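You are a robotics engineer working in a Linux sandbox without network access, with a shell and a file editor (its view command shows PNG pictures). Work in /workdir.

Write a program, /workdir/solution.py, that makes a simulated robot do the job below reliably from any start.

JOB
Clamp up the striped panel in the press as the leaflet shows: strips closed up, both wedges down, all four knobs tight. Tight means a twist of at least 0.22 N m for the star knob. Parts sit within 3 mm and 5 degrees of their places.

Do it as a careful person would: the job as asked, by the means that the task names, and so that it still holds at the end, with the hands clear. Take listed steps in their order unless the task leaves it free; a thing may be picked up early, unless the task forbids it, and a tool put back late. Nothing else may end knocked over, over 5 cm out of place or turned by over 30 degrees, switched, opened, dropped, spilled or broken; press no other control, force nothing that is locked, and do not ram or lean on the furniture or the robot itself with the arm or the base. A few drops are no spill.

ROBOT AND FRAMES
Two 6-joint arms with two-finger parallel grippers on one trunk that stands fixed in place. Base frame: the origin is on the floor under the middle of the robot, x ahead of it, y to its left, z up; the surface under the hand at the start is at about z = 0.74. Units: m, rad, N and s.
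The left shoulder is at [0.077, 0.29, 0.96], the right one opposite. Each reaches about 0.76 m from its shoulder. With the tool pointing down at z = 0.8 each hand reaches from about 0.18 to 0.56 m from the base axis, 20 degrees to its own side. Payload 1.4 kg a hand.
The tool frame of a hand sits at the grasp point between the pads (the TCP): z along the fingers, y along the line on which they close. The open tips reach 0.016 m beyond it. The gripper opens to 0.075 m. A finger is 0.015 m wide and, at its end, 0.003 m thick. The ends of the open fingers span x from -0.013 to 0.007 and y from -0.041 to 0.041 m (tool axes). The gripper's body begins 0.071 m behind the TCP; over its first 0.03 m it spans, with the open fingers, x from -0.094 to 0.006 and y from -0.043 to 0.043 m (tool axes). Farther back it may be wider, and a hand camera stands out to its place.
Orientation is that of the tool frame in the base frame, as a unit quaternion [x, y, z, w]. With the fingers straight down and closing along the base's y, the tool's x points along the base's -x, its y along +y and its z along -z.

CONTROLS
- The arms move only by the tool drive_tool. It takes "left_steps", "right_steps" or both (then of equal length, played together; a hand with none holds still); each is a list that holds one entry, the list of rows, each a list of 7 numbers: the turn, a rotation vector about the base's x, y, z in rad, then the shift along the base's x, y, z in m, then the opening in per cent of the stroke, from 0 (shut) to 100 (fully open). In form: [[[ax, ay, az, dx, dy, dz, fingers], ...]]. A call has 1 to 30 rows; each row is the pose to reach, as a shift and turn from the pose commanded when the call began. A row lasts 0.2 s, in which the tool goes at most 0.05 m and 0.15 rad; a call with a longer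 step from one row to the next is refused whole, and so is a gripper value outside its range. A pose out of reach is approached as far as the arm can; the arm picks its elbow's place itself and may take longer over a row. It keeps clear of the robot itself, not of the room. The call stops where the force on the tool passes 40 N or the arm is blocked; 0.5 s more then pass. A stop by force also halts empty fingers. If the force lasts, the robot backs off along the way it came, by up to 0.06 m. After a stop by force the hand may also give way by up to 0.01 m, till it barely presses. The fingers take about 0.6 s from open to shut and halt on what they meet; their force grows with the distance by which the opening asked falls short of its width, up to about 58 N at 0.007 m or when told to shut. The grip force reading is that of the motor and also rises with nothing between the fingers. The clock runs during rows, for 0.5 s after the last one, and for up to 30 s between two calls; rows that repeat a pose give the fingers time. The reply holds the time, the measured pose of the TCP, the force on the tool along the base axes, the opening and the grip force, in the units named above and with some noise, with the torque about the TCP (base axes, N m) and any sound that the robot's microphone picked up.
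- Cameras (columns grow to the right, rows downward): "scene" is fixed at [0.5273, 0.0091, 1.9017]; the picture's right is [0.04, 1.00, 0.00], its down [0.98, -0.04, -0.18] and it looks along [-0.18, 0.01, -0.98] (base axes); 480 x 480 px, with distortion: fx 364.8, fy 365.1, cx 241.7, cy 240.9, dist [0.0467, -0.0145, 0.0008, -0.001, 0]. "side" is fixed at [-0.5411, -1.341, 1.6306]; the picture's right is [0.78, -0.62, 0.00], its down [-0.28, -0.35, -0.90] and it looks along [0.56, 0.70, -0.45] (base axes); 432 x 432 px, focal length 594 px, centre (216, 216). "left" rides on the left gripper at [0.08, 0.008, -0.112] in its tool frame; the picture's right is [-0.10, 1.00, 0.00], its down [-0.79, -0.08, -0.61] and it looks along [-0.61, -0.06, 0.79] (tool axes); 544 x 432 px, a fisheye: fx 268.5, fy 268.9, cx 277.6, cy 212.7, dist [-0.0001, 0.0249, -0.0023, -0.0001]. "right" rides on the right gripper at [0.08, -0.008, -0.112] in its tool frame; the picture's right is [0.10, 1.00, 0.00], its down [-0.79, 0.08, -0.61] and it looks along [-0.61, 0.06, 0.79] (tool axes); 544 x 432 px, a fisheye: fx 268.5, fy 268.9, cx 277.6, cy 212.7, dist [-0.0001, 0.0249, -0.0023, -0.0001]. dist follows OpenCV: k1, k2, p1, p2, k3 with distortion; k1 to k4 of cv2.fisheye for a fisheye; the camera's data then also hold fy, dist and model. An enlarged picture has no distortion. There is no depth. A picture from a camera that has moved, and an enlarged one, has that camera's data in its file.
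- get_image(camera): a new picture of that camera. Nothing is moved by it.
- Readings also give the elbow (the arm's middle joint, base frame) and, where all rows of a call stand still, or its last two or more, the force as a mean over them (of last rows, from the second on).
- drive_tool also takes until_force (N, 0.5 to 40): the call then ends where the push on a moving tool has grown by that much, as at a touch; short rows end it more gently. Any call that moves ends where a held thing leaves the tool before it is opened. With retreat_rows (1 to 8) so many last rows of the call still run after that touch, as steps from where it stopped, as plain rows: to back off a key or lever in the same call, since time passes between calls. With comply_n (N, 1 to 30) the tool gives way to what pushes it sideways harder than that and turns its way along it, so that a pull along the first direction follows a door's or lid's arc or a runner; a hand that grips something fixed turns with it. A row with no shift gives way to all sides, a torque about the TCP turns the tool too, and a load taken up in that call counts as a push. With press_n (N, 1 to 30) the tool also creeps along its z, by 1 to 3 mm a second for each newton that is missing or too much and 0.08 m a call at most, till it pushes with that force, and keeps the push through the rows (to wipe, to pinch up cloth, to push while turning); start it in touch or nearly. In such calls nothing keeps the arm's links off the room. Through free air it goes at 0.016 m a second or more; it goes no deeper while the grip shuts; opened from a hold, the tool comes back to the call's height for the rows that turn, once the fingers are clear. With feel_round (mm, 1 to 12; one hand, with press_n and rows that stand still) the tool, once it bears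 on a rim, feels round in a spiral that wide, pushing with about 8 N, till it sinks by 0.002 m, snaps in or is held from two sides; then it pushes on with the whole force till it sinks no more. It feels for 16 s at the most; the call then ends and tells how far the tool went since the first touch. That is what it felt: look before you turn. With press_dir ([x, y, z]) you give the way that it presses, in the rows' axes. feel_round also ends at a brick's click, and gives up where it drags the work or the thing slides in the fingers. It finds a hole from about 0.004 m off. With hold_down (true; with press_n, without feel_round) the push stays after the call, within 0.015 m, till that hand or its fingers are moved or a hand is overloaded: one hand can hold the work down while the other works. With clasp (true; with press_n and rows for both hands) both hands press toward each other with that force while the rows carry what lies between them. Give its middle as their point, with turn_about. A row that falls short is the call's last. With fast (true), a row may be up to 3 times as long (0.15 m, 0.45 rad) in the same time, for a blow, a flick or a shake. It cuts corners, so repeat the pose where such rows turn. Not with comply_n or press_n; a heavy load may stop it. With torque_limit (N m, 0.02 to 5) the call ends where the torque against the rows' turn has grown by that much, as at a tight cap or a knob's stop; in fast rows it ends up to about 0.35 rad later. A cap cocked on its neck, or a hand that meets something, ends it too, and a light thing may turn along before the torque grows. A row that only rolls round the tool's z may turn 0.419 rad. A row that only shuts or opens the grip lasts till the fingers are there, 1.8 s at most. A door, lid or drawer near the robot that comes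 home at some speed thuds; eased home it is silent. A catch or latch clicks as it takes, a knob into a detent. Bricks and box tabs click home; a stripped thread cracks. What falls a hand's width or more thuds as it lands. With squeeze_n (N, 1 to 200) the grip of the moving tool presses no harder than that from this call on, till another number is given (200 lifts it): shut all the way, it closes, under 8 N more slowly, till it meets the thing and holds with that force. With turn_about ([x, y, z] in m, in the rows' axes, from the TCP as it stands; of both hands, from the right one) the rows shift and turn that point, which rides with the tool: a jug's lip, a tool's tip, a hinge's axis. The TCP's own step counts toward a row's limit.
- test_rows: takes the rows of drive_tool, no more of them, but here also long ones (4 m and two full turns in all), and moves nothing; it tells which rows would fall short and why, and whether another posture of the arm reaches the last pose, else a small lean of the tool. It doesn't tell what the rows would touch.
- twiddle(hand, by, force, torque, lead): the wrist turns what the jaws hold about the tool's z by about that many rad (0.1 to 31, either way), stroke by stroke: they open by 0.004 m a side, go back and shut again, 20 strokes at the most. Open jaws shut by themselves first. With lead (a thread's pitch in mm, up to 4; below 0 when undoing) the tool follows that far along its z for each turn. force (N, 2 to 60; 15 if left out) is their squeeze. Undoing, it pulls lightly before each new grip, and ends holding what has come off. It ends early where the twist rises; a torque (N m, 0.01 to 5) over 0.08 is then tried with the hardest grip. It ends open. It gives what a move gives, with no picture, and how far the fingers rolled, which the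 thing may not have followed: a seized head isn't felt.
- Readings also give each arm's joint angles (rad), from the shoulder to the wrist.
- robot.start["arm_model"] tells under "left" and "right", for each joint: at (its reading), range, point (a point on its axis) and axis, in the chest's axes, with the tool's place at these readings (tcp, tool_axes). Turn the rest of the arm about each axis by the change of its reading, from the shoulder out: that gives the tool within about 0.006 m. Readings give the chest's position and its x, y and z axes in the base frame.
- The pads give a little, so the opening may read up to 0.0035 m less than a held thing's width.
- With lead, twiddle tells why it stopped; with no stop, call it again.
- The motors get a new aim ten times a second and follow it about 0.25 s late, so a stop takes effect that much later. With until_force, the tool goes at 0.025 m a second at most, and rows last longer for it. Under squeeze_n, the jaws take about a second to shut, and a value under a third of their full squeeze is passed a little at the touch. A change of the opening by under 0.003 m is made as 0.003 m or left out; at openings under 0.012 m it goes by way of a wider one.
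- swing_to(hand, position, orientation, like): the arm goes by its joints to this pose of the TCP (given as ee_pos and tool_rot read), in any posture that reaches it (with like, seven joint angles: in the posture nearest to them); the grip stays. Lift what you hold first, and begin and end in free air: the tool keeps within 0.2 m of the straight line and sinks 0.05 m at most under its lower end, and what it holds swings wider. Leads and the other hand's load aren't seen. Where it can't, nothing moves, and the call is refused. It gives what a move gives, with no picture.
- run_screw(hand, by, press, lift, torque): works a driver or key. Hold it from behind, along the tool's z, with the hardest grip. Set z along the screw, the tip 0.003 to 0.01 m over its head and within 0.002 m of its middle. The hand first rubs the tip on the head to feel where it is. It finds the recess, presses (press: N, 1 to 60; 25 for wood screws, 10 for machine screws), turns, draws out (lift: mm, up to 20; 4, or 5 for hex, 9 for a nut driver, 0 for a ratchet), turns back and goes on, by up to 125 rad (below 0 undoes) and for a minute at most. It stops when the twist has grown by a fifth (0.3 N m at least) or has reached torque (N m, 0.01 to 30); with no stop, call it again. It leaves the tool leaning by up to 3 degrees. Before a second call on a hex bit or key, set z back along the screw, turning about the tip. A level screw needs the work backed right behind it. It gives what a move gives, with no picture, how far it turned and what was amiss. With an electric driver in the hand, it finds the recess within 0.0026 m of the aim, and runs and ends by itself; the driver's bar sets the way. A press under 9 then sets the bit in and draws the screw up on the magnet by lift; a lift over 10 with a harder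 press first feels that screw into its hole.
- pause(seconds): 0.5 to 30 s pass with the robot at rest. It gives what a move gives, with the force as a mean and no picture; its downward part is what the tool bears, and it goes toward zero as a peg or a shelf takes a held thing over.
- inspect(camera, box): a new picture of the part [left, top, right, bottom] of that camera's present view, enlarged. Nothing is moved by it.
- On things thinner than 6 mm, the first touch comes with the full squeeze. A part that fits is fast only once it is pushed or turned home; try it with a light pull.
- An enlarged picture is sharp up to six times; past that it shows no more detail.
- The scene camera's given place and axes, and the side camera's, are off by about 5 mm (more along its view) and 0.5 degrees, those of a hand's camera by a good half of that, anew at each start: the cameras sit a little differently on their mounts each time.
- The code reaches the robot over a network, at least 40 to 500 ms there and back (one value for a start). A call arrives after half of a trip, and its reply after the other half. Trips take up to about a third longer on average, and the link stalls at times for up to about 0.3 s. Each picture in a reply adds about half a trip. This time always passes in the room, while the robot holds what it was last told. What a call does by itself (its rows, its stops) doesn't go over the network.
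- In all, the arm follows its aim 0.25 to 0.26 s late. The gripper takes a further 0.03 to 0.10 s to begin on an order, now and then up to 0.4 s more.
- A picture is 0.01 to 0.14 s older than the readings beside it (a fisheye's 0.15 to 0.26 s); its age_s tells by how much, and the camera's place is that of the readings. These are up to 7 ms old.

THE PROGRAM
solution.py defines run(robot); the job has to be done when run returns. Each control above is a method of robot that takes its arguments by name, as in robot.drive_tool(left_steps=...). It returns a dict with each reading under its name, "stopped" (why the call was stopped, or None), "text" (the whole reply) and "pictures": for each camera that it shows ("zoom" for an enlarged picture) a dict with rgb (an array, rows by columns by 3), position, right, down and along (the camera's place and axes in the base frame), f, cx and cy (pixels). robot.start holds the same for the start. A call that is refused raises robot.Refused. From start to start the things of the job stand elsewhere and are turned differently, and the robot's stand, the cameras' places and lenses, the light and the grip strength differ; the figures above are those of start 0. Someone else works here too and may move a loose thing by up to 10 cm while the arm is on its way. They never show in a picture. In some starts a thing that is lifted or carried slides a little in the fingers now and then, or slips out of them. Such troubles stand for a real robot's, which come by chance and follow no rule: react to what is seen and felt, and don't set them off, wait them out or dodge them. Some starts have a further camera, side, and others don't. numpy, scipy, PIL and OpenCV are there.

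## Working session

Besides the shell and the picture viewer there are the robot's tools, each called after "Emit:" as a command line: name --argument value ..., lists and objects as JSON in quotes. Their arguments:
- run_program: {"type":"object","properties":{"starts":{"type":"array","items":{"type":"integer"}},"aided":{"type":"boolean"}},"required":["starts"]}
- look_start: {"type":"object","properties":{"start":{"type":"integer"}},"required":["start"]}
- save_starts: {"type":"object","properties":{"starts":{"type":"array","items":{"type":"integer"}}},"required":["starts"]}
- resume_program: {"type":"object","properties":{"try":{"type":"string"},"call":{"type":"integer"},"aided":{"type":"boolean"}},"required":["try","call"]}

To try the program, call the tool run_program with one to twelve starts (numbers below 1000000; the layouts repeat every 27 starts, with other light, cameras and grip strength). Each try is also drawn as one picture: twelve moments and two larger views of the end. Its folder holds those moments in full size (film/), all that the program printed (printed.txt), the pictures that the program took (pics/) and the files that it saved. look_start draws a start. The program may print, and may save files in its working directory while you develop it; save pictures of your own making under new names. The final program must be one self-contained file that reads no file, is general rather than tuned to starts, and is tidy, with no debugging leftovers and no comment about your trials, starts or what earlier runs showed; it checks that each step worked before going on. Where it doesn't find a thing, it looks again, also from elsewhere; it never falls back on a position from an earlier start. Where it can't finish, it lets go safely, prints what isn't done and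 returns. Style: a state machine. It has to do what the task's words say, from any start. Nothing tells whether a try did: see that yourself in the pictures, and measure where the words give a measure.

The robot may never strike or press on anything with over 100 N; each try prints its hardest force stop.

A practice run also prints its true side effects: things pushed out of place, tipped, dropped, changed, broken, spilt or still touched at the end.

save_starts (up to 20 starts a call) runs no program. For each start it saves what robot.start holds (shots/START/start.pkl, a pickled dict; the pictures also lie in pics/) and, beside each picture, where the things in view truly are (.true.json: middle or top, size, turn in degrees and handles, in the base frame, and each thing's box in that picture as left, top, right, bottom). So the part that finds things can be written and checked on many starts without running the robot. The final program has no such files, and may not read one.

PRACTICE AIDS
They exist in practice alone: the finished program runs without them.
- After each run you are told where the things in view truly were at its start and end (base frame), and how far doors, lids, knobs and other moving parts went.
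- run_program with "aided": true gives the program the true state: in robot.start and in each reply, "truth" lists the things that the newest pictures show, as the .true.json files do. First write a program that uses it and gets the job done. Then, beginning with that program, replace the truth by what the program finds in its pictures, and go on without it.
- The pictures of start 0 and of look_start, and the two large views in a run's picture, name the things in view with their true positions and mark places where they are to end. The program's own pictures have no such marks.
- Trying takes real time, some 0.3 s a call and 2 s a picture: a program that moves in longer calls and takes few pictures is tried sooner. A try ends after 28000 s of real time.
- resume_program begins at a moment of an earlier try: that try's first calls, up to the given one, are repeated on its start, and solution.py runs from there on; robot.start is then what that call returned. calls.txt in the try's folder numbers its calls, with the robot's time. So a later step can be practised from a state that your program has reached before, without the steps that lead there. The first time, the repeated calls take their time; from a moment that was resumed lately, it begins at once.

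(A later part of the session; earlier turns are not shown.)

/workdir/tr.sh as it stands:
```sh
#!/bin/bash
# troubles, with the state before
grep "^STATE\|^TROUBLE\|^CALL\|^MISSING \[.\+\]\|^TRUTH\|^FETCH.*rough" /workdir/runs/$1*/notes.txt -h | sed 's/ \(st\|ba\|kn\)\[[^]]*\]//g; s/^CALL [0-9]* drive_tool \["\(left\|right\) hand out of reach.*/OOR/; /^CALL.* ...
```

```bash
cd /workdir; cat src/h_job.py
```

```text
# ---------------------------------------------------------------- the steps of the job

# From the fence toward the robot: each strip's kind, the width of its top and its turn (a wide ash has its groove at -y).
PANEL = [("wide ash", 0.036, -1), ("narrow walnut", 0.020, -1), ("narrow ash", 0.026, -1), ("wide walnut", 0.028, -1),
         ("narrow ash", 0.026, -1), ("narrow walnut", 0.020, -1), ("wide ash", 0.036, 1)]
STRIP_X = FENCE_X - np.cumsum([width for _, width, _ in PANEL]) + [width / 2 for _, width, _ in PANEL]
PANEL_END_X = FENCE_X - sum(width for _, width, _ in PANEL)
# How far short of its place each strip is left until the wedges go in, and by how much more it may be.
SHORT = [(0.008, 0.004)] * 4 + [(0.007, 0.002), (0.0043, 0.0012), (0.0024, 0.0007)]
WEDGE_X, WEDGE_DOWN, WEDGE_SLOPE = -0.0984, 0.0228, 0.007 / 0.045
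BLOCK_X, BLOCK_TOP = -0.1085, 0.047
THREAD_START, LEAD = 0.0772, 0.00125 / (2 * np.pi)
KNOB_GRIP, KNOB_OPEN, TURN_STEP = np.array([0, 0, 0.0155]), 0.052, 0.125
FREE_RUN, TIGHT = 34.0, 0.37


class Press(Cell):
    """The things that can be done at the press, each checked through a hand's camera."""

    def __init__(self, robot):
        super().__init__(robot)
        self.placed = []

    def spare(self, kind):
        """The parts of that kind that may be used next: one that was left lying in the press goes before all others."""
        things = [thing for thing in self.things if thing.kind == kind and thing not in self.placed]
        return [thing for thing in things if thing.off_bench] or things

    def in_press(self, kind):
        return [thing for thing in self.placed if thing.kind.endswith(kind)]

    def handiest(self):
        return sorted(self.hands, key=lambda hand: hand.parked)

    @staticmethod
    def sits(thing, goal, shift, turn):
        """Whether the thing's top lies that near to where it belongs, along and about the goal's axes."""
        top = Pose(thing.shape.high[2] * Z)
        off = top.twist_to(goal.inv @ thing.pose @ top)
        note("SITS", thing.kind, np.round(off * 1e3, 1).tolist())  #D
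        return np.all(np.abs(off) <= np.r_[shift, turn])

    def accept(self, thing, goal, shift, turn):
        if not self.sits(thing, goal, shift, turn):
            raise Trouble(f"the {thing.kind} does not sit right")
        self.placed.append(thing)

    def calibrate(self, hand):
        """Find the fingers in the camera's picture, then look at the press from three sides."""
        hand.find_fingers()
        for heading, lean, x, y in ((-0.5, 0.3, -0.03, 0.06), (0.3, 0.6, 0.0, 0.0), (-1.4, 0.45, -0.07, 0.05)):
            pose = pad_pose(self.press.pose((x, y * hand.side, 0.16)), heading * hand.side, lean)
            if hand.solve(pose) is not None:
                self.travel(hand, pose)
                self.look(hand)

    def misplaced(self):
        """Look over the finished work from both sides, and name the parts that are off their places."""
        press, off = self.press.pose, set()
        for hand in self.handiest():
            stands = (pad_pose(press((x, 0.07 * hand.side, 0.13)), -0.5 * hand.side, lean) for x in (-0.06, -0.09) for lean in (0.45, 0.3, 0.6))
            tool = next((tool for tool in stands if self.reaches(hand, tool)), None)
            if tool is None:
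                continue
            self.travel(hand, tool)
            wedge = self.in_press("wedge")[hand.side > 0]
            with suppress(Trouble):
                self.sight_wedge(hand, wedge, 0.002)
            if not self.sits(wedge, self.wedge_place(hand.side), [0.003, 0.003, 0.004], [0.09] * 3):
                off.add(wedge.kind)
            off |= {thing.kind for thing, item in self.look(hand)[1].items() if thing in self.placed and item.seen > 50 and item.agree < 0.3}
        return sorted(off)

    # ---- strips

    def lay_strip(self, k):
        """Lay the strip on the runners, short of its place: its near end goes in first, against the side rail."""
        kind, _, way = PANEL[k]
        x = min(STRIP_X[k] - (0.017 if k == len(PANEL) - 1 else 0.025), -0.04)
        hand, goal = self.fetch(self.spare(kind), self.press.pose @ Pose.flat(x, 0, RUNNER_TOP, way * np.pi / 2))
        strip = hand.held
        near = unit(((goal @ hand.grasp.inv).R[:, 0]) * [1, 1, 0])
        dipped = goal.nudged(np.r_[0.002 * Z, 0.07 * np.cross(Z, near)], goal.p + 0.068 * near)
        above = dipped.shifted(0.022 * Z - 0.004 * near)
        for push in (0.003, 0.005, 0.007):
            self.hover(hand, above)
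            poses = [dipped.shifted(-0.004 * near), dipped.shifted(push * near), dipped.shifted(push * near), goal.shifted(push * near)]
            hand.move(*[pose @ hand.grasp.inv for pose in poses], step=0.004, learn=0)
            if (hand.tool @ hand.grasp).p[2] < goal.p[2] + 0.008:
                break
            note("RELAY")  #D
            hand.move(above @ hand.grasp.inv, learn=0)
        else:
            raise Trouble("a strip does not go down between the rails")
        self.release(hand, 0.006)
        strip.pose = goal
        self.rise(hand, 0.04)
        self.measure(hand, strip, lying(0.002, 0.01))
        self.accept(strip, goal, [0.008, 0.01, 0.003], [0.12, 0.03, 0.08])

    def get_behind(self, k):
        """Bring both fingertips over the runners behind the strip; gives the hand, its pose there and with the strip home."""
        strip, press = self.placed[k], self.press.pose
        point = np.array([STRIP_X[k] - PANEL[k][1] / 2 - 0.012, 0, RUNNER_TOP + 0.0135])
        stands = ((hand, press @ pad_pose(point, 0, lean)) for lean in (0.35, 0.5, 0.62) for hand in self.handiest())
        hand, home = next(((hand, home) for hand, home in stands if self.reaches(hand, home.shifted(0.01 * X))), (None, None))
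        if hand is None:
            raise Trouble("no hand reaches the fence")
        back = STRIP_X[k] - strip.shape.high[1] - press.inv(strip.pose(strip.shape.corners))[:, 0].min()
        start = home.shifted(-(max(back, 0) + 0.008) * press.R[:, 0])
        hand.opening = 0.05
        self.travel(hand, start.shifted(0.03 * Z))
        return hand, start, home

    def strip_place(self, k, short=0.0):
        press = self.press.pose
        return press @ Pose.flat(STRIP_X[k] - short, 0, RUNNER_TOP, np.sign(wrap(self.placed[k].pose.yaw - press.yaw)) * np.pi / 2)

    def sight_strips(self, hand, k, short):
        """Measure the strip, which should lie about that far short of its place and have pushed on those ahead."""
        for j, strip in enumerate(self.placed[:k + 1]):
            strip.pose = self.strip_place(j, short if j == k else min(short, self.slack(j).mean()))
        self.measure(hand, strip, lying(0.003, 0.01))
        note("strip", k, "short", short * 1e3, "slack", self.slack(k) * 1e3, np.array([self.slack(j).mean() for j in range(k)]) * 1e3)  #D
        return self.slack(k)

    def close_strip(self, k):
        """Push the strip onto those ahead in short strokes; the panel's last way to the fence is left to the wedges."""
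        hand, start, home = self.get_behind(k)
        self.measure(hand, self.placed[k], loose(0.0015, [0.02, 0.015, 0.01]))
        if not self.sits(self.placed[k], self.strip_place(k, self.slack(k).mean()), [0.004, 0.003, 0.0035], [0.15, 0.025, 0.08]):
            return False
        hand.move(start)
        ahead, (short, leeway) = self.press.pose.R[:, 0], SHORT[k]
        aim, drag = home.shifted(-(short + 0.002) * ahead), 0.4 * sum(strip.weight for strip in self.placed[:k])
        for _ in range(12):
            hand.move(aim, step=0.006, force=np.r_[drag * ahead, 0, 0, 0], learn=0)
            felt = max((home.p - hand.tool.p) @ ahead, 0)
            hand.move(aim.shifted(-0.012 * ahead), step=0.012, learn=0)
            right, left = self.sight_strips(hand, k, felt)
            if max(right, left) < short + leeway:
                break
            skew_by = np.clip((right - left) / (2 * SLOT_Y), -0.015, 0.015)
            aim = aim.nudged(0.8 * np.r_[max((right + left) / 2 - short, 0) * ahead, skew_by * Z], aim(PAD))
        self.rise(hand, 0.04)
        return self.sight_strips(hand, k, (right + left) / 2).max() < short + leeway + 0.001

    def slack(self, k):
        """How far the strip lies short of its place, at the right and at the left wedge."""
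        ends = self.press.pose.inv(self.placed[k].pose(np.outer([-1, 1], SLOT_Y * X)))
        return STRIP_X[k] - ends[np.argsort(ends[:, 1]), 0]

    # ---- wedges

    def wedge_place(self, side, above=0.0):
        """A wedge's pose against its block, that far above its place."""
        return self.press.pose @ Pose((WEDGE_X - WEDGE_SLOPE * above, side * SLOT_Y, WEDGE_DOWN + above))

    def wedge_height(self, wedge):
        return wedge.pose(wedge.shape.high * Z)[2] - wedge.shape.high[2] - BENCH - WEDGE_DOWN

    def sight_wedge(self, hand, wedge, doubt):
        """Measure how far the wedge stands above its place."""
        spread = loose([0.0002, 0.001, doubt], [0.015, 0.003, 0.004])
        spread[:3, 2] -= WEDGE_SLOPE * doubt * self.press.pose.R[:, 0]
        self.measure(hand, wedge, spread, hand.box_round(wedge.middle, 180))
        return self.wedge_height(wedge)

    def set_wedge(self, side):
        """Hang the wedge's thin end into the middle of its slot and let it slide down."""
        hand, _ = self.fetch(self.spare("wedge"), self.wedge_place(side, 0.016))
        wedge = hand.held
        slack = np.clip(self.slack(len(PANEL) - 1)[int(side > 0)], 0, 0.004)
        entry = self.press.pose @ Pose(((BLOCK_X + PANEL_END_X - slack) / 2 - 0.0035, side * SLOT_Y, PANEL_TOP + 0.004))
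        self.hover(hand, entry.shifted(0.012 * Z), CLOSE)
        drift = np.zeros(3)
        for attempt in range(10):
            aim = entry.shifted(-drift)
            if attempt:
                hand.move(aim.shifted(0.012 * Z) @ hand.grasp.inv, step=0.006, learn=0)
            hand.move(aim @ hand.grasp.inv, step=0.004, learn=0)
            self.look(hand, zoom=CLOSE)
            miss = ((hand.tool @ hand.grasp).p - entry.p) * [1, 1, 0]
            drift += 0.6 * miss
            note("  wedge miss", miss * 1e3, (hand.tool @ hand.grasp).twist_to(entry)[2:] * 1e3)  #D
            if np.abs(miss).max() < 0.0008 + 0.0002 * attempt:
                hand.move(aim.shifted(-0.014 * Z) @ hand.grasp.inv, step=0.004, learn=0)
                self.look(hand, zoom=CLOSE)
                note("  wedge in", self.press.pose.inv((hand.tool @ hand.grasp).p) * 1e3)  #D
                if (hand.tool @ hand.grasp).p[2] < BENCH + BLOCK_TOP - 0.003:
                    break
        else:
            raise Trouble("a wedge does not enter its slot")
        grip = hand.grasp.inv
        self.release(hand, 0.008)
        wedge.pose, wedge.settled = self.wedge_place(side, 0.005), True
        for attempt in range(4):
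            self.rise(hand, 0.025)
            place = self.wedge_place(side, self.sight_wedge(hand, wedge, 0.004))
            if self.sits(wedge, place, [0.003, 0.0014, 0.003], [0.04, 0.1, 0.06]) or attempt == 3:
                break
            self.straighten(hand, place @ grip)
            wedge.pose = place
        self.accept(wedge, place, [0.003, 0.003, 0.003], [0.08, 0.1, 0.08])

    def straighten(self, hand, tool):
        """Shut the fingers on a thing that stands loosely, which brings it into line with them, and let go again."""
        opening = hand.opening
        hand.move(tool.shifted(0.008 * Z))
        hand.arrive(tool, tool.shifted(0.008 * Z))
        hand.set_opening(0)
        hand.set_opening(opening)

    def tap_wedge(self, wedge, height):
        """Tap the wedge down with the fingertips, a little deeper each time, until it stands no higher than that."""
        top = wedge.pose((0.001, 0, 0.045))
        poses = [Pose(top, tool_axes(heading, lean)) @ Pose((0, 0, -0.0155)) for lean in (0.45, 0.3, 0.15, 0) for heading in (0, -0.4, 0.4)]
        hand, tool = next(((hand, tool) for tool in poses for hand in self.handiest()
                           if self.reaches(hand, tool) and hand.can_push(tool, np.r_[-15 * Z, 0, 0, 0])), (None, None))
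        if hand is None:
            raise Trouble("no hand can tap a wedge")
        hand.opening = 0.016
        self.travel(hand, tool.shifted(0.016 * Z))
        first = now = self.sight_wedge(hand, wedge, 0.003)
        depth = -0.001
        while now > height:
            if depth > first - now + 0.04:
                raise Trouble("a wedge does not go down")
            hand.move(tool.shifted(-depth * Z), tool.shifted(-depth * Z), tool.shifted((0.016 + now - first) * Z), step=0.008, learn=0)
            before, now = now, self.sight_wedge(hand, wedge, 0.0015)
            note("  tap", depth * 1e3, "->", now * 1e3, self.press.pose.inv(wedge.pose.p)[:2] * 1e3)  #D
            depth += np.clip(0.3 * now, 0.0007, 0.002) * (1 if before - now < 0.002 else 0.5)
        self.rise(hand, 0.02)

    def settle_panel(self):
        """With the wedges down, the strips lie at their places for good."""
        for k, strip in enumerate(self.placed[:len(PANEL)]):
            strip.pose, strip.settled = self.strip_place(k, 0.0007), True

    # ---- bars and knobs

    def slip_over_studs(self, hand, on_top, holes):
        """Lower the held thing's holes over the studs; if it stays on top, lift it and try a little to one side."""
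        def sunk():
            return (on_top(holes) - (hand.tool @ hand.grasp)(holes))[:, 2].min()

        self.hover(hand, on_top.shifted(0.012 * Z), CLOSE)
        drift = np.zeros(3)
        for attempt in range(16):
            wanted = on_top.shifted(min(attempt // 2, 5) * 0.0002 * RANDOM.normal(size=3) * [1, 1, 0])
            aim = wanted.shifted(-drift)
            hand.move(*[aim.shifted(h * Z) @ hand.grasp.inv for h in (0.004, -0.009)], step=0.003, learn=0)
            drift += 0.35 * ((hand.tool @ hand.grasp).p - wanted.p) * [1, 1, 0]
            note("  sunk", sunk() * 1e3, hand.force)  #D
            if sunk() > 0.0035:
                self.look(hand, zoom=CLOSE)
                note("  seen", sunk() * 1e3)  #D
                if sunk() > 0.004:
                    return
            hand.move(aim.shifted(0.012 * Z) @ hand.grasp.inv, step=0.004, learn=0)
            self.look(hand, zoom=CLOSE)
        raise Trouble(f"the {hand.held.kind} does not go over the stud")

    def set_bar(self, side):
        hand, goal = self.fetch(self.spare("bar"), self.press.pose @ Pose.flat(0, side * STUD_Y, PANEL_TOP))
        bar = hand.held
        self.slip_over_studs(hand, goal.shifted((STUD_TOP - PANEL_TOP) * Z), np.outer([-1, 1], STUD_X * X))
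        hand.move(goal.shifted(0.003 * Z) @ hand.grasp.inv, step=0.004, learn=0)
        self.release(hand, 0.008)
        bar.pose = goal
        self.rise(hand, 0.04)
        self.measure(hand, bar, loose([0.001, 0.001, 0.003], [0.02, 0.02, 0.005]))
        self.accept(bar, goal, [0.004, 0.003, 0.005], [0.1, 0.04, 0.03])
        bar.pose, bar.settled = goal, True

    def start_knob(self, stud):
        hand, goal = self.fetch(self.spare("knob"), self.press.pose @ Pose(stud + THREAD_START * Z))
        knob = hand.held
        self.slip_over_studs(hand, goal.shifted((STUD_TOP - THREAD_START) * Z), np.zeros((1, 3)))
        hand.follow([hand.q], learn=0)
        self.release(hand, 0.012)
        knob.pose = Pose.flat(*goal.p, knob.pose.yaw)
        self.rise(hand, 0.03)
        self.measure(hand, knob, loose([0.0007, 0.0007, 0.002], [0.02, 0.02, 0.3]), CLOSE)
        self.accept(knob, Pose.flat(*goal.p, knob.pose.yaw), [0.003, 0.003, 0.0035], [0.12, 0.12, 1])
        knob.pose, knob.stud, knob.settled = Pose.flat(*goal.p, knob.pose.yaw), goal.p, True

    def widest_stroke(self, knob):
        """The hand, its lean and its longest clockwise run of headings round the knob."""
        point = np.r_[knob.stud[:2], BENCH + BAR_TOP] + KNOB_GRIP

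        def elbow(hand, tool):
            """The elbow's bend at that pose, or 0 where the hand does not fit."""
            q = hand.solve(tool, 0.03)
            fits = (q is not None and hand.solve(tool.shifted(0.02 * Z), 0.02) is not None and hand.trunk_gap(q) > 0.008
                    and self.clearance(tool, KNOB_OPEN, ignore=[knob], beyond=0.006) > 0.004)
            return q[2] if fits else 0

        options = []
        for hand in self.hands:
            headings = bearing(hand.side, point) + np.arange(15, -16, -1) * TURN_STEP
            for lean in LEANS:
                bends = np.array([elbow(hand, pad_pose(point, heading, lean)) for heading in headings])
                for least, worth in ((0.75, 1), (0.6, 0.65), (0.45, 0.3)):
                    ends = np.flatnonzero(np.diff(np.r_[0, bends > least, 0])).reshape(-1, 2)
                    worth *= (1 - 0.4 * abs(lean)) * (1 - 0.1 * hand.parked)
                    options += [((b - a - 1) * worth, hand, lean, headings[a:b]) for a, b in ends if b - a > 2]
        if not options:
            raise Trouble("no hand can turn a knob")
        note("STROKES", [(round(o[0], 1), o[1].name, o[2], len(o[3])) for o in sorted(options, key=lambda o: -o[0])[:2]])  #D
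        return max(options, key=lambda option: option[0])[1:]

    def sight_knob(self, hand, knob, tool):
        """Look at the knob from over the tool's pose; gives how much higher it stands than its turns have brought it."""
        counted = knob.pose = Pose.flat(*knob.stud[:2], max(knob.stud[2] - knob.turned * LEAD, BENCH + BAR_TOP), knob.pose.yaw)
        for height in (0.02, 0.035):
            self.travel(hand, self.raised(hand, tool, height) or tool.shifted(0.02 * Z))
            if self.look(hand, {knob: np.diag([0, 0, 0.0015, 0, 0, 0.3])[:, [2, 5]]}, CLOSE)[1][knob].found:
                break
        behind = knob.pose.p[2] - counted.p[2]
        note("knob turned", knob.turned, "seen higher by", behind * 1e3, height)  #D
        knob.pose = Pose.flat(*counted.p, knob.pose.yaw)
        return behind

    def twist_knob(self, hand, knob, tools):
        """Turn the gripped knob through the tool's poses and give the twist, in N m, that is felt at the end."""
        path, before = [hand.solve(tool, -0.04) for tool in tools], hand.tool
        try:
            hand.follow(path + path[-1:] * 3, force=np.r_[-2 * Z, 0, 0, 0], ramp=min(len(path), 2), learn=0)
        finally:
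            turned = -np.unwrap([0] + [before.twist_to(tool)[5] for tool in tools[:-1] + [hand.tool]])[-1]
            knob.turned, knob.pose = knob.turned + turned, knob.pose.nudged(np.r_[0, 0, 0, 0, 0, -turned])
            knob.pose.p[2] = max(knob.stud[2] - knob.turned * LEAD, BENCH + BAR_TOP)
        return (hand.moment + np.cross(hand.tool.p - knob.pose.p, hand.force))[2]

    def screw(self, knob, until=np.inf):
        """Turn the knob in strokes until it has made that many rad or is tight; small steps near its seat."""
        hand, lean, headings = self.widest_stroke(knob)

        def tools(headings):
            return [pad_pose(knob.pose(KNOB_GRIP), heading, lean) for heading in headings]

        def swing(first, last):
            run = headings[min(first, last):max(first, last) + 1][::1 if last > first else -1]
            path = [hand.solve(tool, -0.04) for tool in tools(run)]
            hand.follow(path + path[-1:] * 3, learn=0)

        at, tight, hand.opening = len(headings) // 2, 0, KNOB_OPEN
        middle, = tools([headings[at]])
        self.sight_knob(hand, knob, middle)
        hand.move(middle.shifted(0.008 * Z), step=0.005)
        hand.arrive(middle, middle.shifted(0.008 * Z))
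        while knob.turned < min(until, 2 * FREE_RUN) and tight < 2:
            swing(at, 0)
            hand.set_opening(0)
            if abs(hand.width - KNOB_WIDTH + 0.0015) > 0.005:
                raise Trouble("the fingers missed a knob")
            at = 0
            while at + 1 < len(headings) and knob.turned < until and tight < 2:
                free = (FREE_RUN - knob.turned) / TURN_STEP if knob.twist < 0.15 else 0
                steps = int(max(free + 1, 3 if knob.twist < 0.15 else 2 if knob.twist < TIGHT else 1))
                felt = self.twist_knob(hand, knob, tools(headings[at + 1:at + 1 + steps]))
                if free > 0:
                    knob.drag.append(felt)
                at, knob.twist = min(at + steps, len(headings) - 1), felt - np.clip(np.median(knob.drag), 0, 0.15)
                tight = tight + 1 + (knob.twist >= 1.5 * TIGHT) if knob.twist >= TIGHT else 0
                note("  twist", round(knob.turned, 2), round(felt, 2), round(knob.twist, 2), hand.force)  #D
            hand.set_opening(KNOB_OPEN)
        swing(at, len(headings) // 2)
        behind = self.sight_knob(hand, knob, tools([headings[len(headings) // 2]])[0])
        if behind > 0.003:
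            knob.turned = max(knob.turned - behind / LEAD, 0)
            raise Trouble("a knob does not come down")
        return tight >= 2
```

```bash
cd /workdir; ls pics | head -30; ls -la tmp/l2.png tmp/l23.png; cat tmp/main_exp.py; cat tmp/plans.txt; cat tmp/main_dev.py
```

```text
-rw-r--r-- 1 agent agent 401612 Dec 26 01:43 tmp/l2.png
-rw-r--r-- 1 agent agent 375300 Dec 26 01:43 tmp/l23.png
import sys; sys.path.insert(0,'/workdir/frozen'); import core; sys.path.insert(0,'/workdir')
from dev import *
def inject(drops):
    """drops: kind -> list of heights over the bench at which the thing is let fall"""
    old=Hand._drive
    def _drive(self,aims,**o):
        t=self.held
        if t and drops.get(t.kind) and len(aims)>2 and not t.off_bench:
            z=[(self.tool_at(a)@self.grasp)(t.shape.corners)[:,2].min()-BENCH for a in aims]; k=next((k for k,h in enumerate(z) if h>drops[t.kind][0]),None)
            if k is not None:
                drops[t.kind].pop(0); old(self,aims[:k+1],**o); self.opening=self.width+.02; old(self,(aims+aims[-1:]*3)[k+1:k+4]); note('TRUTH dropped',t.kind,z[k]); self.set_opening(0)
                raise Trouble('injected')
        old(self,aims,**o)
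    Hand._drive=_drive
def hide(k):
    """the k-th part is hidden from the scene camera once it is needed"""
    left=Job.steps_left; state={'on':True}; search=Job.search
    def steps_left(self):
        if state['on'] and len(self.placed)==k and self.closed>=min(k,7) and (k<9 or self.driven): self.things=[t for t in self.things if t.kind!=ORDER[k] or t in self.placed]
        return left(self)
    find=Survey.find_loose
    def find_loose(self,press,placed): return [t for t in find(self,press,placed) if not(state['on'] and len(placed)==k and t.kind==ORDER[k])]
    def srch(self,kind,near):
        t0=time.process_time(); t=search(self,kind,near); state['on']=False; note('TRUTH found',kind,t.pose.p,t.pose.tilt,time.process_time()-t0); return t
    Job.steps_left,Survey.find_loose,Job.search=steps_left,find_loose,srch
PLANS=eval(open('/workdir/tmp/plans.txt').read())
def run(robot):
    s=start_no(); DEV.halt=[]; DEV.report=['DRIVE_WEDGES','SET_BAR','CHECK']
    if s in PLANS: inject(PLANS[s]) if isinstance(PLANS[s],dict) else hide(PLANS[s])
    Job(Counted(robot)).run()
{243:14,244:8,245:3,247:{'wedge':[.06,.06],'knob':[.05]}}
import sys; sys.path.insert(0,'/workdir/frozen'); import core; sys.path.insert(0,'/workdir')
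from dev import *
def run(robot):
    f='/workdir/tmp/resume.txt'; DEV.halt=open('/workdir/tmp/halt.txt').read().split(); DEV.report=['DRIVE_WEDGES','SET_BAR','CHECK']
    with suppress(Halt):
        if os.path.exists(f):
            path,*state=open(f).read().split(); os.remove(f); job=restore(robot,path); job.troubles=[]
            job.run(State[state[0]] if state else next(iter(job.steps_left())))
        else: Job(Counted(robot)).run()
```

View /workdir/tmp/l23.png

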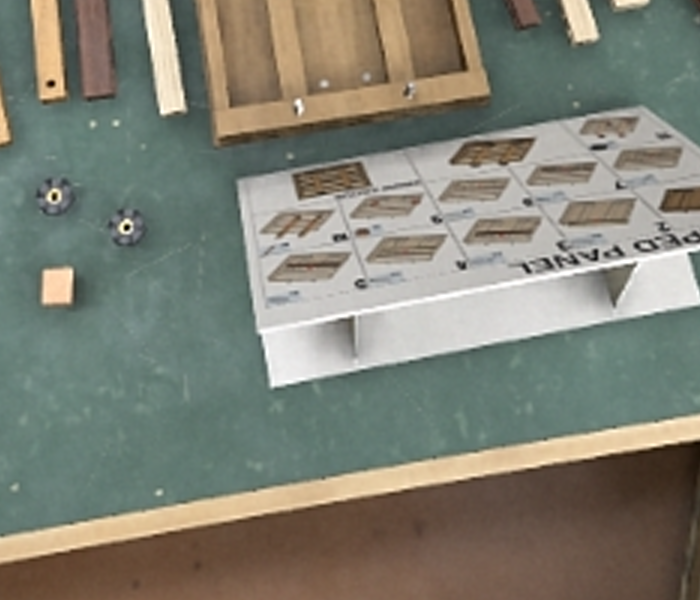

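```bash
cd /workdir; cat src/d_hand.py; for s in 243 244 245 247 252 253 257 267 269; do echo == $s; ./tr.sh 052_start$s 150; grep -c RELAY runs/052_start$s/notes.txt; done
```

```text
# ---------------------------------------------------------------- one arm

STROKE = 0.075
MOUNT = {"left": Pose((0.08, 0.008, -0.1117), rot([-0.4961, -0.5473, 1.6017])),
         "right": Pose((0.08, -0.008, -0.1113), rot([-0.5330, -0.4837, 1.4156]))}
PLAY = np.array([3.2, 1.0, 0.2, 0.6, 1.4, 1.0]) * 1e-3
FRICTION = np.array([4.5, 15.5, 9.0, 9.5, 9.7, 7.7]) * 1e-3
USUAL_LEAD = np.array([-FRICTION, FRICTION]) + [0, -0.0007, -0.0023, 0.0009, 0, 0]
STIFFNESS = np.array([80.0, 80.0, 80.0, 10.0, 10.0, 10.0])
STRETCHED = 0.75
FLEX = np.array([0, 0.83, 0.12, 6.9, 7.8, 0]) * 1e-3
# What the readings leave out: joint offsets, the base's and the tip's twist, a passing twist, the wrist's flex.
ERROR_MEAN = np.r_[0, 3, 3, 22, 0, 0, 6, 0, -2, 0, -15, 0, np.zeros(13)] * 1e-3
PASSING = np.r_[[0.5] * 3, [1.7] * 3] * 1e-3
ERROR_SPREAD = np.r_[np.r_[5, 7, 4, 35, 16, 30, 15, 13, 6, 7, 9, 12, 2.5, 2.5, 2.5, 6, 6, 6] * 1e-3, PASSING, 2.5e-3]

FINGER_OUTLINES = np.array([[[3.8, 0.1, 15.2], [-4.4, 0, 15.0], [-6.7, 0, 14.4], [-19.0, 0, 0.2], [-31.0, 0.7, -13.4]],
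                            [[3.8, 0.1, 15.2], [6.5, 1.5, 12.4], [6.4, 2.9, 5.2], [6.7, 6.4, -15.4], [8.8, 11.2, -29.7]]]) * 1e-3
FINGER_SECTIONS = np.array([[-6, 5, 2, 16], [-13, 7, 3, 8], [-33, 7, 6.5, -15], [-80, 10, 26, -68]]) * 1e-3
TRUNK = Shape([box(-0.1, 0.165, -0.436, 0.436, 0.795, 0.857)],
              solids=[post(SHOULDER_X, s * SHOULDER_Y, 0.06, 0.857, 1.0) for s in (-1, 1)], step=0.01)
# The room that the robot itself keeps free round a hand, whatever its opening.
BULK = Shape([box(-0.095, 0.010, -0.062, 0.062, -0.085, -0.042)], step=0.01, solids=[
    np.r_[box(-0.013, 0.007, -0.047, 0.047, 0.015, 0.016), box(-0.06, 0.01, -0.062, 0.062, -0.043, -0.042)],
    box(-0.085, -0.005, -0.045, 0.045, -0.21, -0.085), box(0.06, 0.103, -0.022, 0.022, -0.133, -0.1)])
_HANDS = {}


class Trouble(Exception):
    """A step did not go as planned."""


def hand_shape(width):
    """The gripper and its camera in the tool's frame, with the fingers' outlines as edges."""
    key = round(width, 4)
    if key not in _HANDS:
        solids = [box(-0.094, 0.010, -0.045, 0.045, -0.105, -0.066), box(-0.085, -0.005, -0.04, 0.04, -0.21, -0.105),
                  box(-0.0105, 0.0105, -0.027, 0.027, -0.023, -0.001) @ rot(0.657 * Y) + [0.08, 0, -0.1115]]
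        curves = []
        for s in (-1, 1):
            sections = [[[x, s * (key / 2 + y), z] for x in (x0, x1) for y in (0, thick)] for x0, x1, thick, z in FINGER_SECTIONS]
            solids += [np.array(sections[0] + sections[1] + sections[2]), np.array(sections[2] + sections[3])]
            for outline in (FINGER_OUTLINES + [0, key / 2, 0]) * [1, s, 1]:
                curves += [line_samples(a, b, 0.001) for a, b in zip(outline, outline[1:])]
        _HANDS[key] = shape = Shape(curves=curves, solids=solids)
        shape.skin = np.r_[shape.corners, shape.P[::5]]
    return _HANDS[key]


def gravity_torque(side, q):
    tool, points, axes = chain(side, q)
    centres = np.r_[(points[1:4] + points[2:5]) / 2, tool([[-0.044, 0, -0.09]])]
    carried = np.array([11.8, 9.8, 4.4, 9.8]) * (np.arange(6)[:, None] <= [1, 2, 3, 5])
    lever = carried @ centres - carried.sum(1)[:, None] * points
    return axes[:, 1] * lever[:, 0] - axes[:, 0] * lever[:, 1]


class Hand:
    """Moves one arm by its joints, and learns from its camera where the readings are wrong."""

    def __init__(self, robot, name):
        self.robot, self.name, self.side = robot, name, SIDE[name]
        self.mount, self.lens = MOUNT[name], View(robot.start["pictures"][name])
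        self.rest = Pose((0.08, 0.47 * self.side, 1.0), tool_axes(1.45 * self.side))
        self.errors, self.cov = ERROR_MEAN.copy(), np.diag(ERROR_SPREAD ** 2)
        self.lead = USUAL_LEAD
        self.q = np.delete(robot.start[name + "_joint angles"], 2)
        self._read(robot.start)
        self.aim, self.looked_at = self.motors.copy(), self.q
        self.opening, self.parked = STROKE, False
        self.held = self.grasp = self.slip = None

    def _read(self, reply):
        q = np.delete(reply[self.name + "_joint angles"], 2)
        told = Pose(reply[self.name + "_ee_pos"], Rotation.from_quat(reply[self.name + "_tool_rot"]).as_matrix())
        weight = np.r_[[5e3] * 3, [1e3] * 3]
        self.motors = q + np.linalg.lstsq(np.r_[jacobian(self.side, q) * weight[:, None], np.eye(6) * 2e3],
                                          np.r_[forward(self.side, q).twist_to(told) * weight, np.zeros(6)], rcond=None)[0]
        self.q = np.clip(self.q, self.motors - PLAY, self.motors + PLAY)
        self.width = reply[self.name + "_grip_width"]
        self.force, self.moment = np.array(reply[self.name + "_ft_force"]), np.array(reply[self.name + "_moment"])

    # ---- where the tool truly is

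    def _model(self, errors):
        base = Pose().nudged(errors[6:12], shoulder(self.side))
        return base, Pose.of(errors[12:18] + errors[18:24]), FLEX + np.eye(6)[3] * errors[24]

    def tool_at(self, q, errors=None):
        errors = self.errors if errors is None else errors
        base, tip, flex = self._model(errors)
        return base @ forward(self.side, q + errors[:6] + flex * gravity_torque(self.side, q)) @ tip

    @property
    def tool(self):
        return self.tool_at(self.q)

    def solve(self, pose, room=0.0):
        """The joint readings that bring the tool to this pose, or None."""
        base, tip, flex = self._model(self.errors)
        q = inverse(self.side, base.inv @ pose @ tip.inv)
        if q is not None:
            q = q - self.errors[:6]
            q = q - flex * gravity_torque(self.side, q)
        return q if joint_room(q) >= room else None

    def trunk_gap(self, q, held=None, grasp=None):
        """How near the hand, and what it holds, come to the robot's own trunk."""
        told = forward(self.side, q)
        bodies = [(BULK, told)] + ([(held.shape, told @ grasp)] if held else [])
        return min(gap_between(TRUNK, shape, pose, 0.02) for shape, pose in bodies)

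    def picture(self, zoom=None):
        if zoom is None:
            return View(self.robot.get_image(camera=self.name)["pictures"][self.name])
        return View(self.robot.inspect(camera=self.name, box=zoom)["pictures"]["zoom"])

    def box_round(self, point, size):
        """The part of the camera's view, so many pixels wide, that shows the point."""
        middle = np.clip(self.lens.pixels((self.tool @ self.mount).inv(point)), size / 2, self.lens.size - size / 2)
        return [int(a) for a in (*(middle - size / 2), *(middle + size / 2))]

    def camera_spread(self):
        """The camera's expected pose and the twists by which the errors may move it."""
        keep = np.exp(-np.linalg.norm(self.q - self.looked_at) / 0.4 - 0.1)
        fade = np.r_[np.ones(18), [keep] * 6, 1]
        self.errors, self.looked_at = self.errors * fade, self.q
        self.cov = self.cov * np.outer(fade, fade) + np.diag(np.r_[np.zeros(18), (1 - keep ** 2) * PASSING ** 2, 0])
        camera = self.tool @ self.mount
        return camera, np.array([camera.twist_to(self.tool_at(self.q, self.errors + 0.01 * e) @ self.mount) / 0.01
                                 for e in np.linalg.cholesky(self.cov).T]).T

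    def learn(self, match):
        root, own = np.linalg.cholesky(self.cov), match.own
        n = len(root)
        self.errors = self.errors + root @ match.z[own][:n]
        self.cov = root @ (match.cov[own, own][:n, :n] + 1e-4 * np.eye(n)) @ root.T

    def find_fingers(self):
        """Measure the camera's place on its mount from the fingers' outlines."""
        fingers = Item(hand_shape(self.width), Pose(), outline=True)
        match = Match([self.picture([180, 130, 376, 286])], MOUNT[self.name], loose(0.0025, 0.004), [fingers]).search(4, 2400)
        if fingers.agree > 0.6:
            self.mount = match.camera
        note("fingers", fingers.agree)  #D

    # ---- moving

    def settle(self):
        """Wait until the arm stands still."""
        for _ in range(5):
            before = forward(self.side, self.motors)
            self._read(self.robot.pause(seconds=0.5))
            if np.linalg.norm(forward(self.side, self.motors).p - before.p) < 0.0006:
                return
            note("  still moving", (forward(self.side, self.motors).p - before.p) * 1e3, self.q[2])  #D

    def park(self):
        if not self.parked:
            self.anchor(self.rest)
            self.parked = True

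    def anchor(self, told):
        """Swing to a pose of the readings, which also makes the commanded pose known again."""
        turn, aim = Rotation.from_matrix(told.R).as_quat(), inverse(self.side, told)
        try:
            self._read(self.robot.swing_to(hand=self.name, position=told.p.tolist(), orientation=turn.tolist(),
                                           like=np.insert(aim, 2, 0).tolist()))
        except self.robot.Refused as refusal:
            self.aim = self.motors.copy()
            raise Trouble(f"the {self.name} arm cannot swing: {refusal}")
        self.aim = aim

    def _drive(self, aims, **options):
        """Command these joint angles, one a row, with more rows wherever a step is too long."""
        poses = [forward(self.side, self.aim)]
        for a, b in zip([self.aim] + aims, aims):
            step = poses[-1].twist_to(forward(self.side, b))
            n = int(max(np.linalg.norm(step[:3]) / 0.043, np.linalg.norm(step[3:]) / 0.13)) + 1
            poses += [forward(self.side, a + (b - a) * (k + 1) / n) for k in range(n)]
        fingers = float(np.clip(100 * self.opening / STROKE, 0, 100))
        self.parked = False
        for first in range(0, len(poses) - 1, 30):
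            rows = [np.roll(poses[first].twist_to(pose), 3).tolist() + [fingers] for pose in poses[first + 1:first + 31]]
            reply = self.robot.drive_tool(**{self.name + "_steps": [rows]}, **options)
            self._read(reply)
            if reply["stopped"]:
                self.aim = self.motors.copy()
                raise Trouble(f"the {self.name} arm stopped: {reply['stopped']}")
            if "out of reach" in reply["text"]:
                self.anchor(poses[first:first + 31][-1])
        self.aim = aims[-1]
        if self.aim[2] < STRETCHED:
            self.settle()

    def _give(self, q, force):
        """How far the joints' aims must lie ahead for the tool to exert this force and moment."""
        force = np.array(force, float)
        if self.held:
            tool, weight = forward(self.side, q), self.held.weight * Z
            force += np.r_[weight, np.cross(tool.R @ self.grasp(self.held.shape.middle), weight)]
        return jacobian(self.side, q).T @ force / STIFFNESS

    def can_push(self, pose, force):
        q = self.solve(pose)
        if q is None:
            return False
        aim = q + self._give(q, force)
        return joint_room(aim) > -0.02 and self.trunk_gap(aim) > 0.005

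    def follow(self, path, force=np.zeros(6), ramp=None, learn=0.25, **options):
        """Run through joint angles, leading each joint by its play and friction, and end exerting the force."""
        last, motors, aims = self.q, self.motors, []
        lead = np.clip(self.aim - motors - self._give(last, np.zeros(6)), *self.lead)
        for k, q in enumerate(path):
            moves = np.abs(q - last) > 4e-4
            ahead = np.where(moves, q + PLAY * np.sign(q - last), motors)
            lead = np.clip(lead + 5 * (ahead - motors), *self.lead)
            last, motors = np.where(moves, q, last), ahead
            aims.append(motors + lead + self._give(q, force * min((k + 1) / (ramp or len(path)), 1)))
        self._drive(aims, **options)
        note("move", self.name, len(path), "dq", (self.q - path[-1]) * 1e3, "dp", (self.tool.p - self.tool_at(path[-1]).p) * 1e3, "F", self.force, self.moment, "w", self.width)  #D
        change = -learn * np.clip(self.motors - motors, -0.01, 0.01) * (self.lead == lead)
        self.lead = np.clip(self.lead + change, USUAL_LEAD - 0.006, USUAL_LEAD + 0.006)

    def line(self, start, poses, step, turn=0.08):
        """Joint angles along straight lines through the poses, or None if any is out of reach."""
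        path = []
        for a, b in zip([start] + list(poses), poses):
            twist = a.twist_to(b)
            n = int(max(np.linalg.norm(twist[:3]) / step, np.linalg.norm(twist[3:]) / turn)) + 1
            path += [self.solve(a.nudged(twist * (k + 1) / n), -0.04) for k in range(n)]
        return None if any(q is None for q in path) else path

    def move(self, *poses, step=0.008, **options):
        path = self.line(self.tool, poses, step)
        if path is None:
            raise Trouble(f"the {self.name} arm cannot reach")
        self.follow(path, **options)

    def arrive(self, pose, last):
        """Go on to the pose, allowing for the miss at the last one; near full stretch the arm follows loosely."""
        for _ in range(2):
            miss = self.tool.p - last.p
            last = pose.shifted(-miss * np.clip(np.linalg.norm(miss) / 0.002 - 0.6, 0, 0.8))
            self.move(last if self.solve(last, -0.04) is not None else pose, step=0.004)
            if np.linalg.norm(self.tool.p - pose.p) < 0.0025:
                return

    def set_opening(self, width):
        self.opening = min(width, STROKE)
        self._drive([self.aim])
== 243
DRIVE_WEDGES 367: TRUTH  we[-97,100,41] we[-98,-100,43]
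SET_BAR 368: TRUTH  we[-97,100,41] we[-98,-100,43]
SET_BAR 399: TRUTH  we[-97,100,41] we[-98,-100,43]
SEARCH 539: MISSING ['knob'] 
SEARCH 539: TRUTH found knob [ 0.63 -0.22  0.74] 0.0 10.3418
CHECK 1172: TRUTH  we[-97,-100,42] we[-97,100,42]
0
== 244
LAY_STRIP 206: TROUBLE the left arm cannot reach
LAY_STRIP 239: TROUBLE a narrow walnut has been moved
SEARCH 364: MISSING ['wedge'] 
SEARCH 364: TRUTH found wedge [ 0.64 -0.05  0.75] 1.416 13.7662
SET_WEDGE 379: rough wedge 0.6
SET_WEDGE 379: TROUBLE the fingers missed the wedge
DRIVE_WEDGES 458: TRUTH  we[-99,-99,55] we[-100,100,56]
SET_BAR 555: TRUTH  we[-98,99,43] we[-98,-99,43]
SET_BAR 580: TRUTH  we[-98,99,43] we[-98,-99,43]
CHECK 1240: TRUTH  we[-98,99,42] we[-98,-98,42]
0
== 245
SEARCH 143: MISSING ['wide walnut'] 
SEARCH 143: TRUTH found wide walnut [0.56 0.03 0.74] 0.0 10.942
LAY_STRIP 160: TROUBLE no way to bring a wide walnut to its place
CLOSE_STRIP 256: TROUBLE a strip does not close up
DRIVE_WEDGES 434: TRUTH  we[-97,-100,43] we[-98,101,49]
SET_BAR 455: TRUTH  we[-97,-100,43] we[-98,101,46]
SET_BAR 480: TRUTH  we[-97,-100,43] we[-98,101,46]
TIGHTEN 1063: OOR
TIGHTEN 1083: OOR
CHECK 1122: TRUTH  we[-97,-100,43] we[-98,101,45]
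0
== 247
CLOSE_STRIP 100: TROUBLE a strip does not close up
SET_WEDGE 316: TRUTH dropped wedge 0.0648
SET_WEDGE 316: TROUBLE injected
SET_WEDGE 346: TRUTH dropped wedge 0.0626
SET_WEDGE 346: TROUBLE injected
DRIVE_WEDGES 460: TRUTH  we[-97,103,41] we[-98,-99,43]
SET_BAR 466: TRUTH  we[-97,103,41] we[-98,-99,43]
SET_BAR 495: TRUTH  we[-97,103,41] we[-98,-99,43]
START_KNOB 525: TRUTH dropped knob 0.0529
START_KNOB 525: TROUBLE injected
8 RUN_DOWN 883: OOR
CHECK 1193: TRUTH  we[-97,103,42] we[-97,-99,42]
0
== 252
SET_WEDGE 273: CALL 277 drive_tool ['the arm was blocked
SET_WEDGE 273: TROUBLE the right arm stopped: the arm was blocked
SET_WEDGE 292: TROUBLE the right arm cannot reach
DRIVE_WEDGES 443: TRUTH  we[-99,-101,49] we[-100,100,56]
SET_BAR 511: TRUTH  we[-98,100,46] we[-98,-101,45]
SET_BAR 535: TRUTH  we[-98,100,46] we[-98,-101,45]
CHECK 1237: TRUTH  we[-98,100,45] we[-98,-101,44]
0
== 253
DRIVE_WEDGES 364: TRUTH  we[-98,-101,47] we[-99,100,54]
SET_BAR 435: TRUTH  we[-98,100,44] we[-98,-100,43]
SET_BAR 461: TRUTH  we[-98,100,44] we[-98,-100,43]
CHECK 1142: TRUTH  we[-97,-100,42] we[-98,100,42]
0
== 257
SET_WEDGE 274: TROUBLE a knob has been moved
SET_WEDGE 340: rough wedge 1.19
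DRIVE_WEDGES 426: TRUTH  we[-99,-99,54] we[-100,100,57]
SET_BAR 531: TRUTH  we[-98,99,46] we[-98,-99,45]
SET_BAR 556: TRUTH  we[-98,99,46] we[-98,-99,45]
11 RUN_DOWN 896: OOR
CHECK 1569: TRUTH  we[-98,99,44] we[-98,-99,44]
0
== 267
DRIVE_WEDGES 413: TRUTH  we[-98,101,44] we[-99,-99,55]
SET_BAR 461: TRUTH  we[-98,101,43] we[-98,-99,45]
SET_BAR 490: TRUTH  we[-98,101,43] we[-98,-99,45]
6 RUN_DOWN 882: OOR
CHECK 1206: TRUTH  we[-98,101,42] we[-98,-99,44]
0
== 269
LAY_STRIP 111: TROUBLE the narrow ash is not where it was expected
LAY_STRIP 128: TROUBLE the left arm stopped: the held thing left the tool
DRIVE_WEDGES 417: TRUTH  we[-99,-100,52] we[-99,100,55]
SET_BAR 511: TRUTH  we[-98,-100,44] we[-98,100,45]
SET_BAR 536: TRUTH  we[-98,-100,44] we[-98,100,45]
SET_BAR 536: TROUBLE the bar does not come to lie over its place
SET_BAR 590: TRUTH  we[-98,-100,44] we[-98,100,45]
START_KNOB 658: TROUBLE a knob has been moved
CHECK 1355: TRUTH  we[-98,-99,43] we[-98,100,44]
0
```

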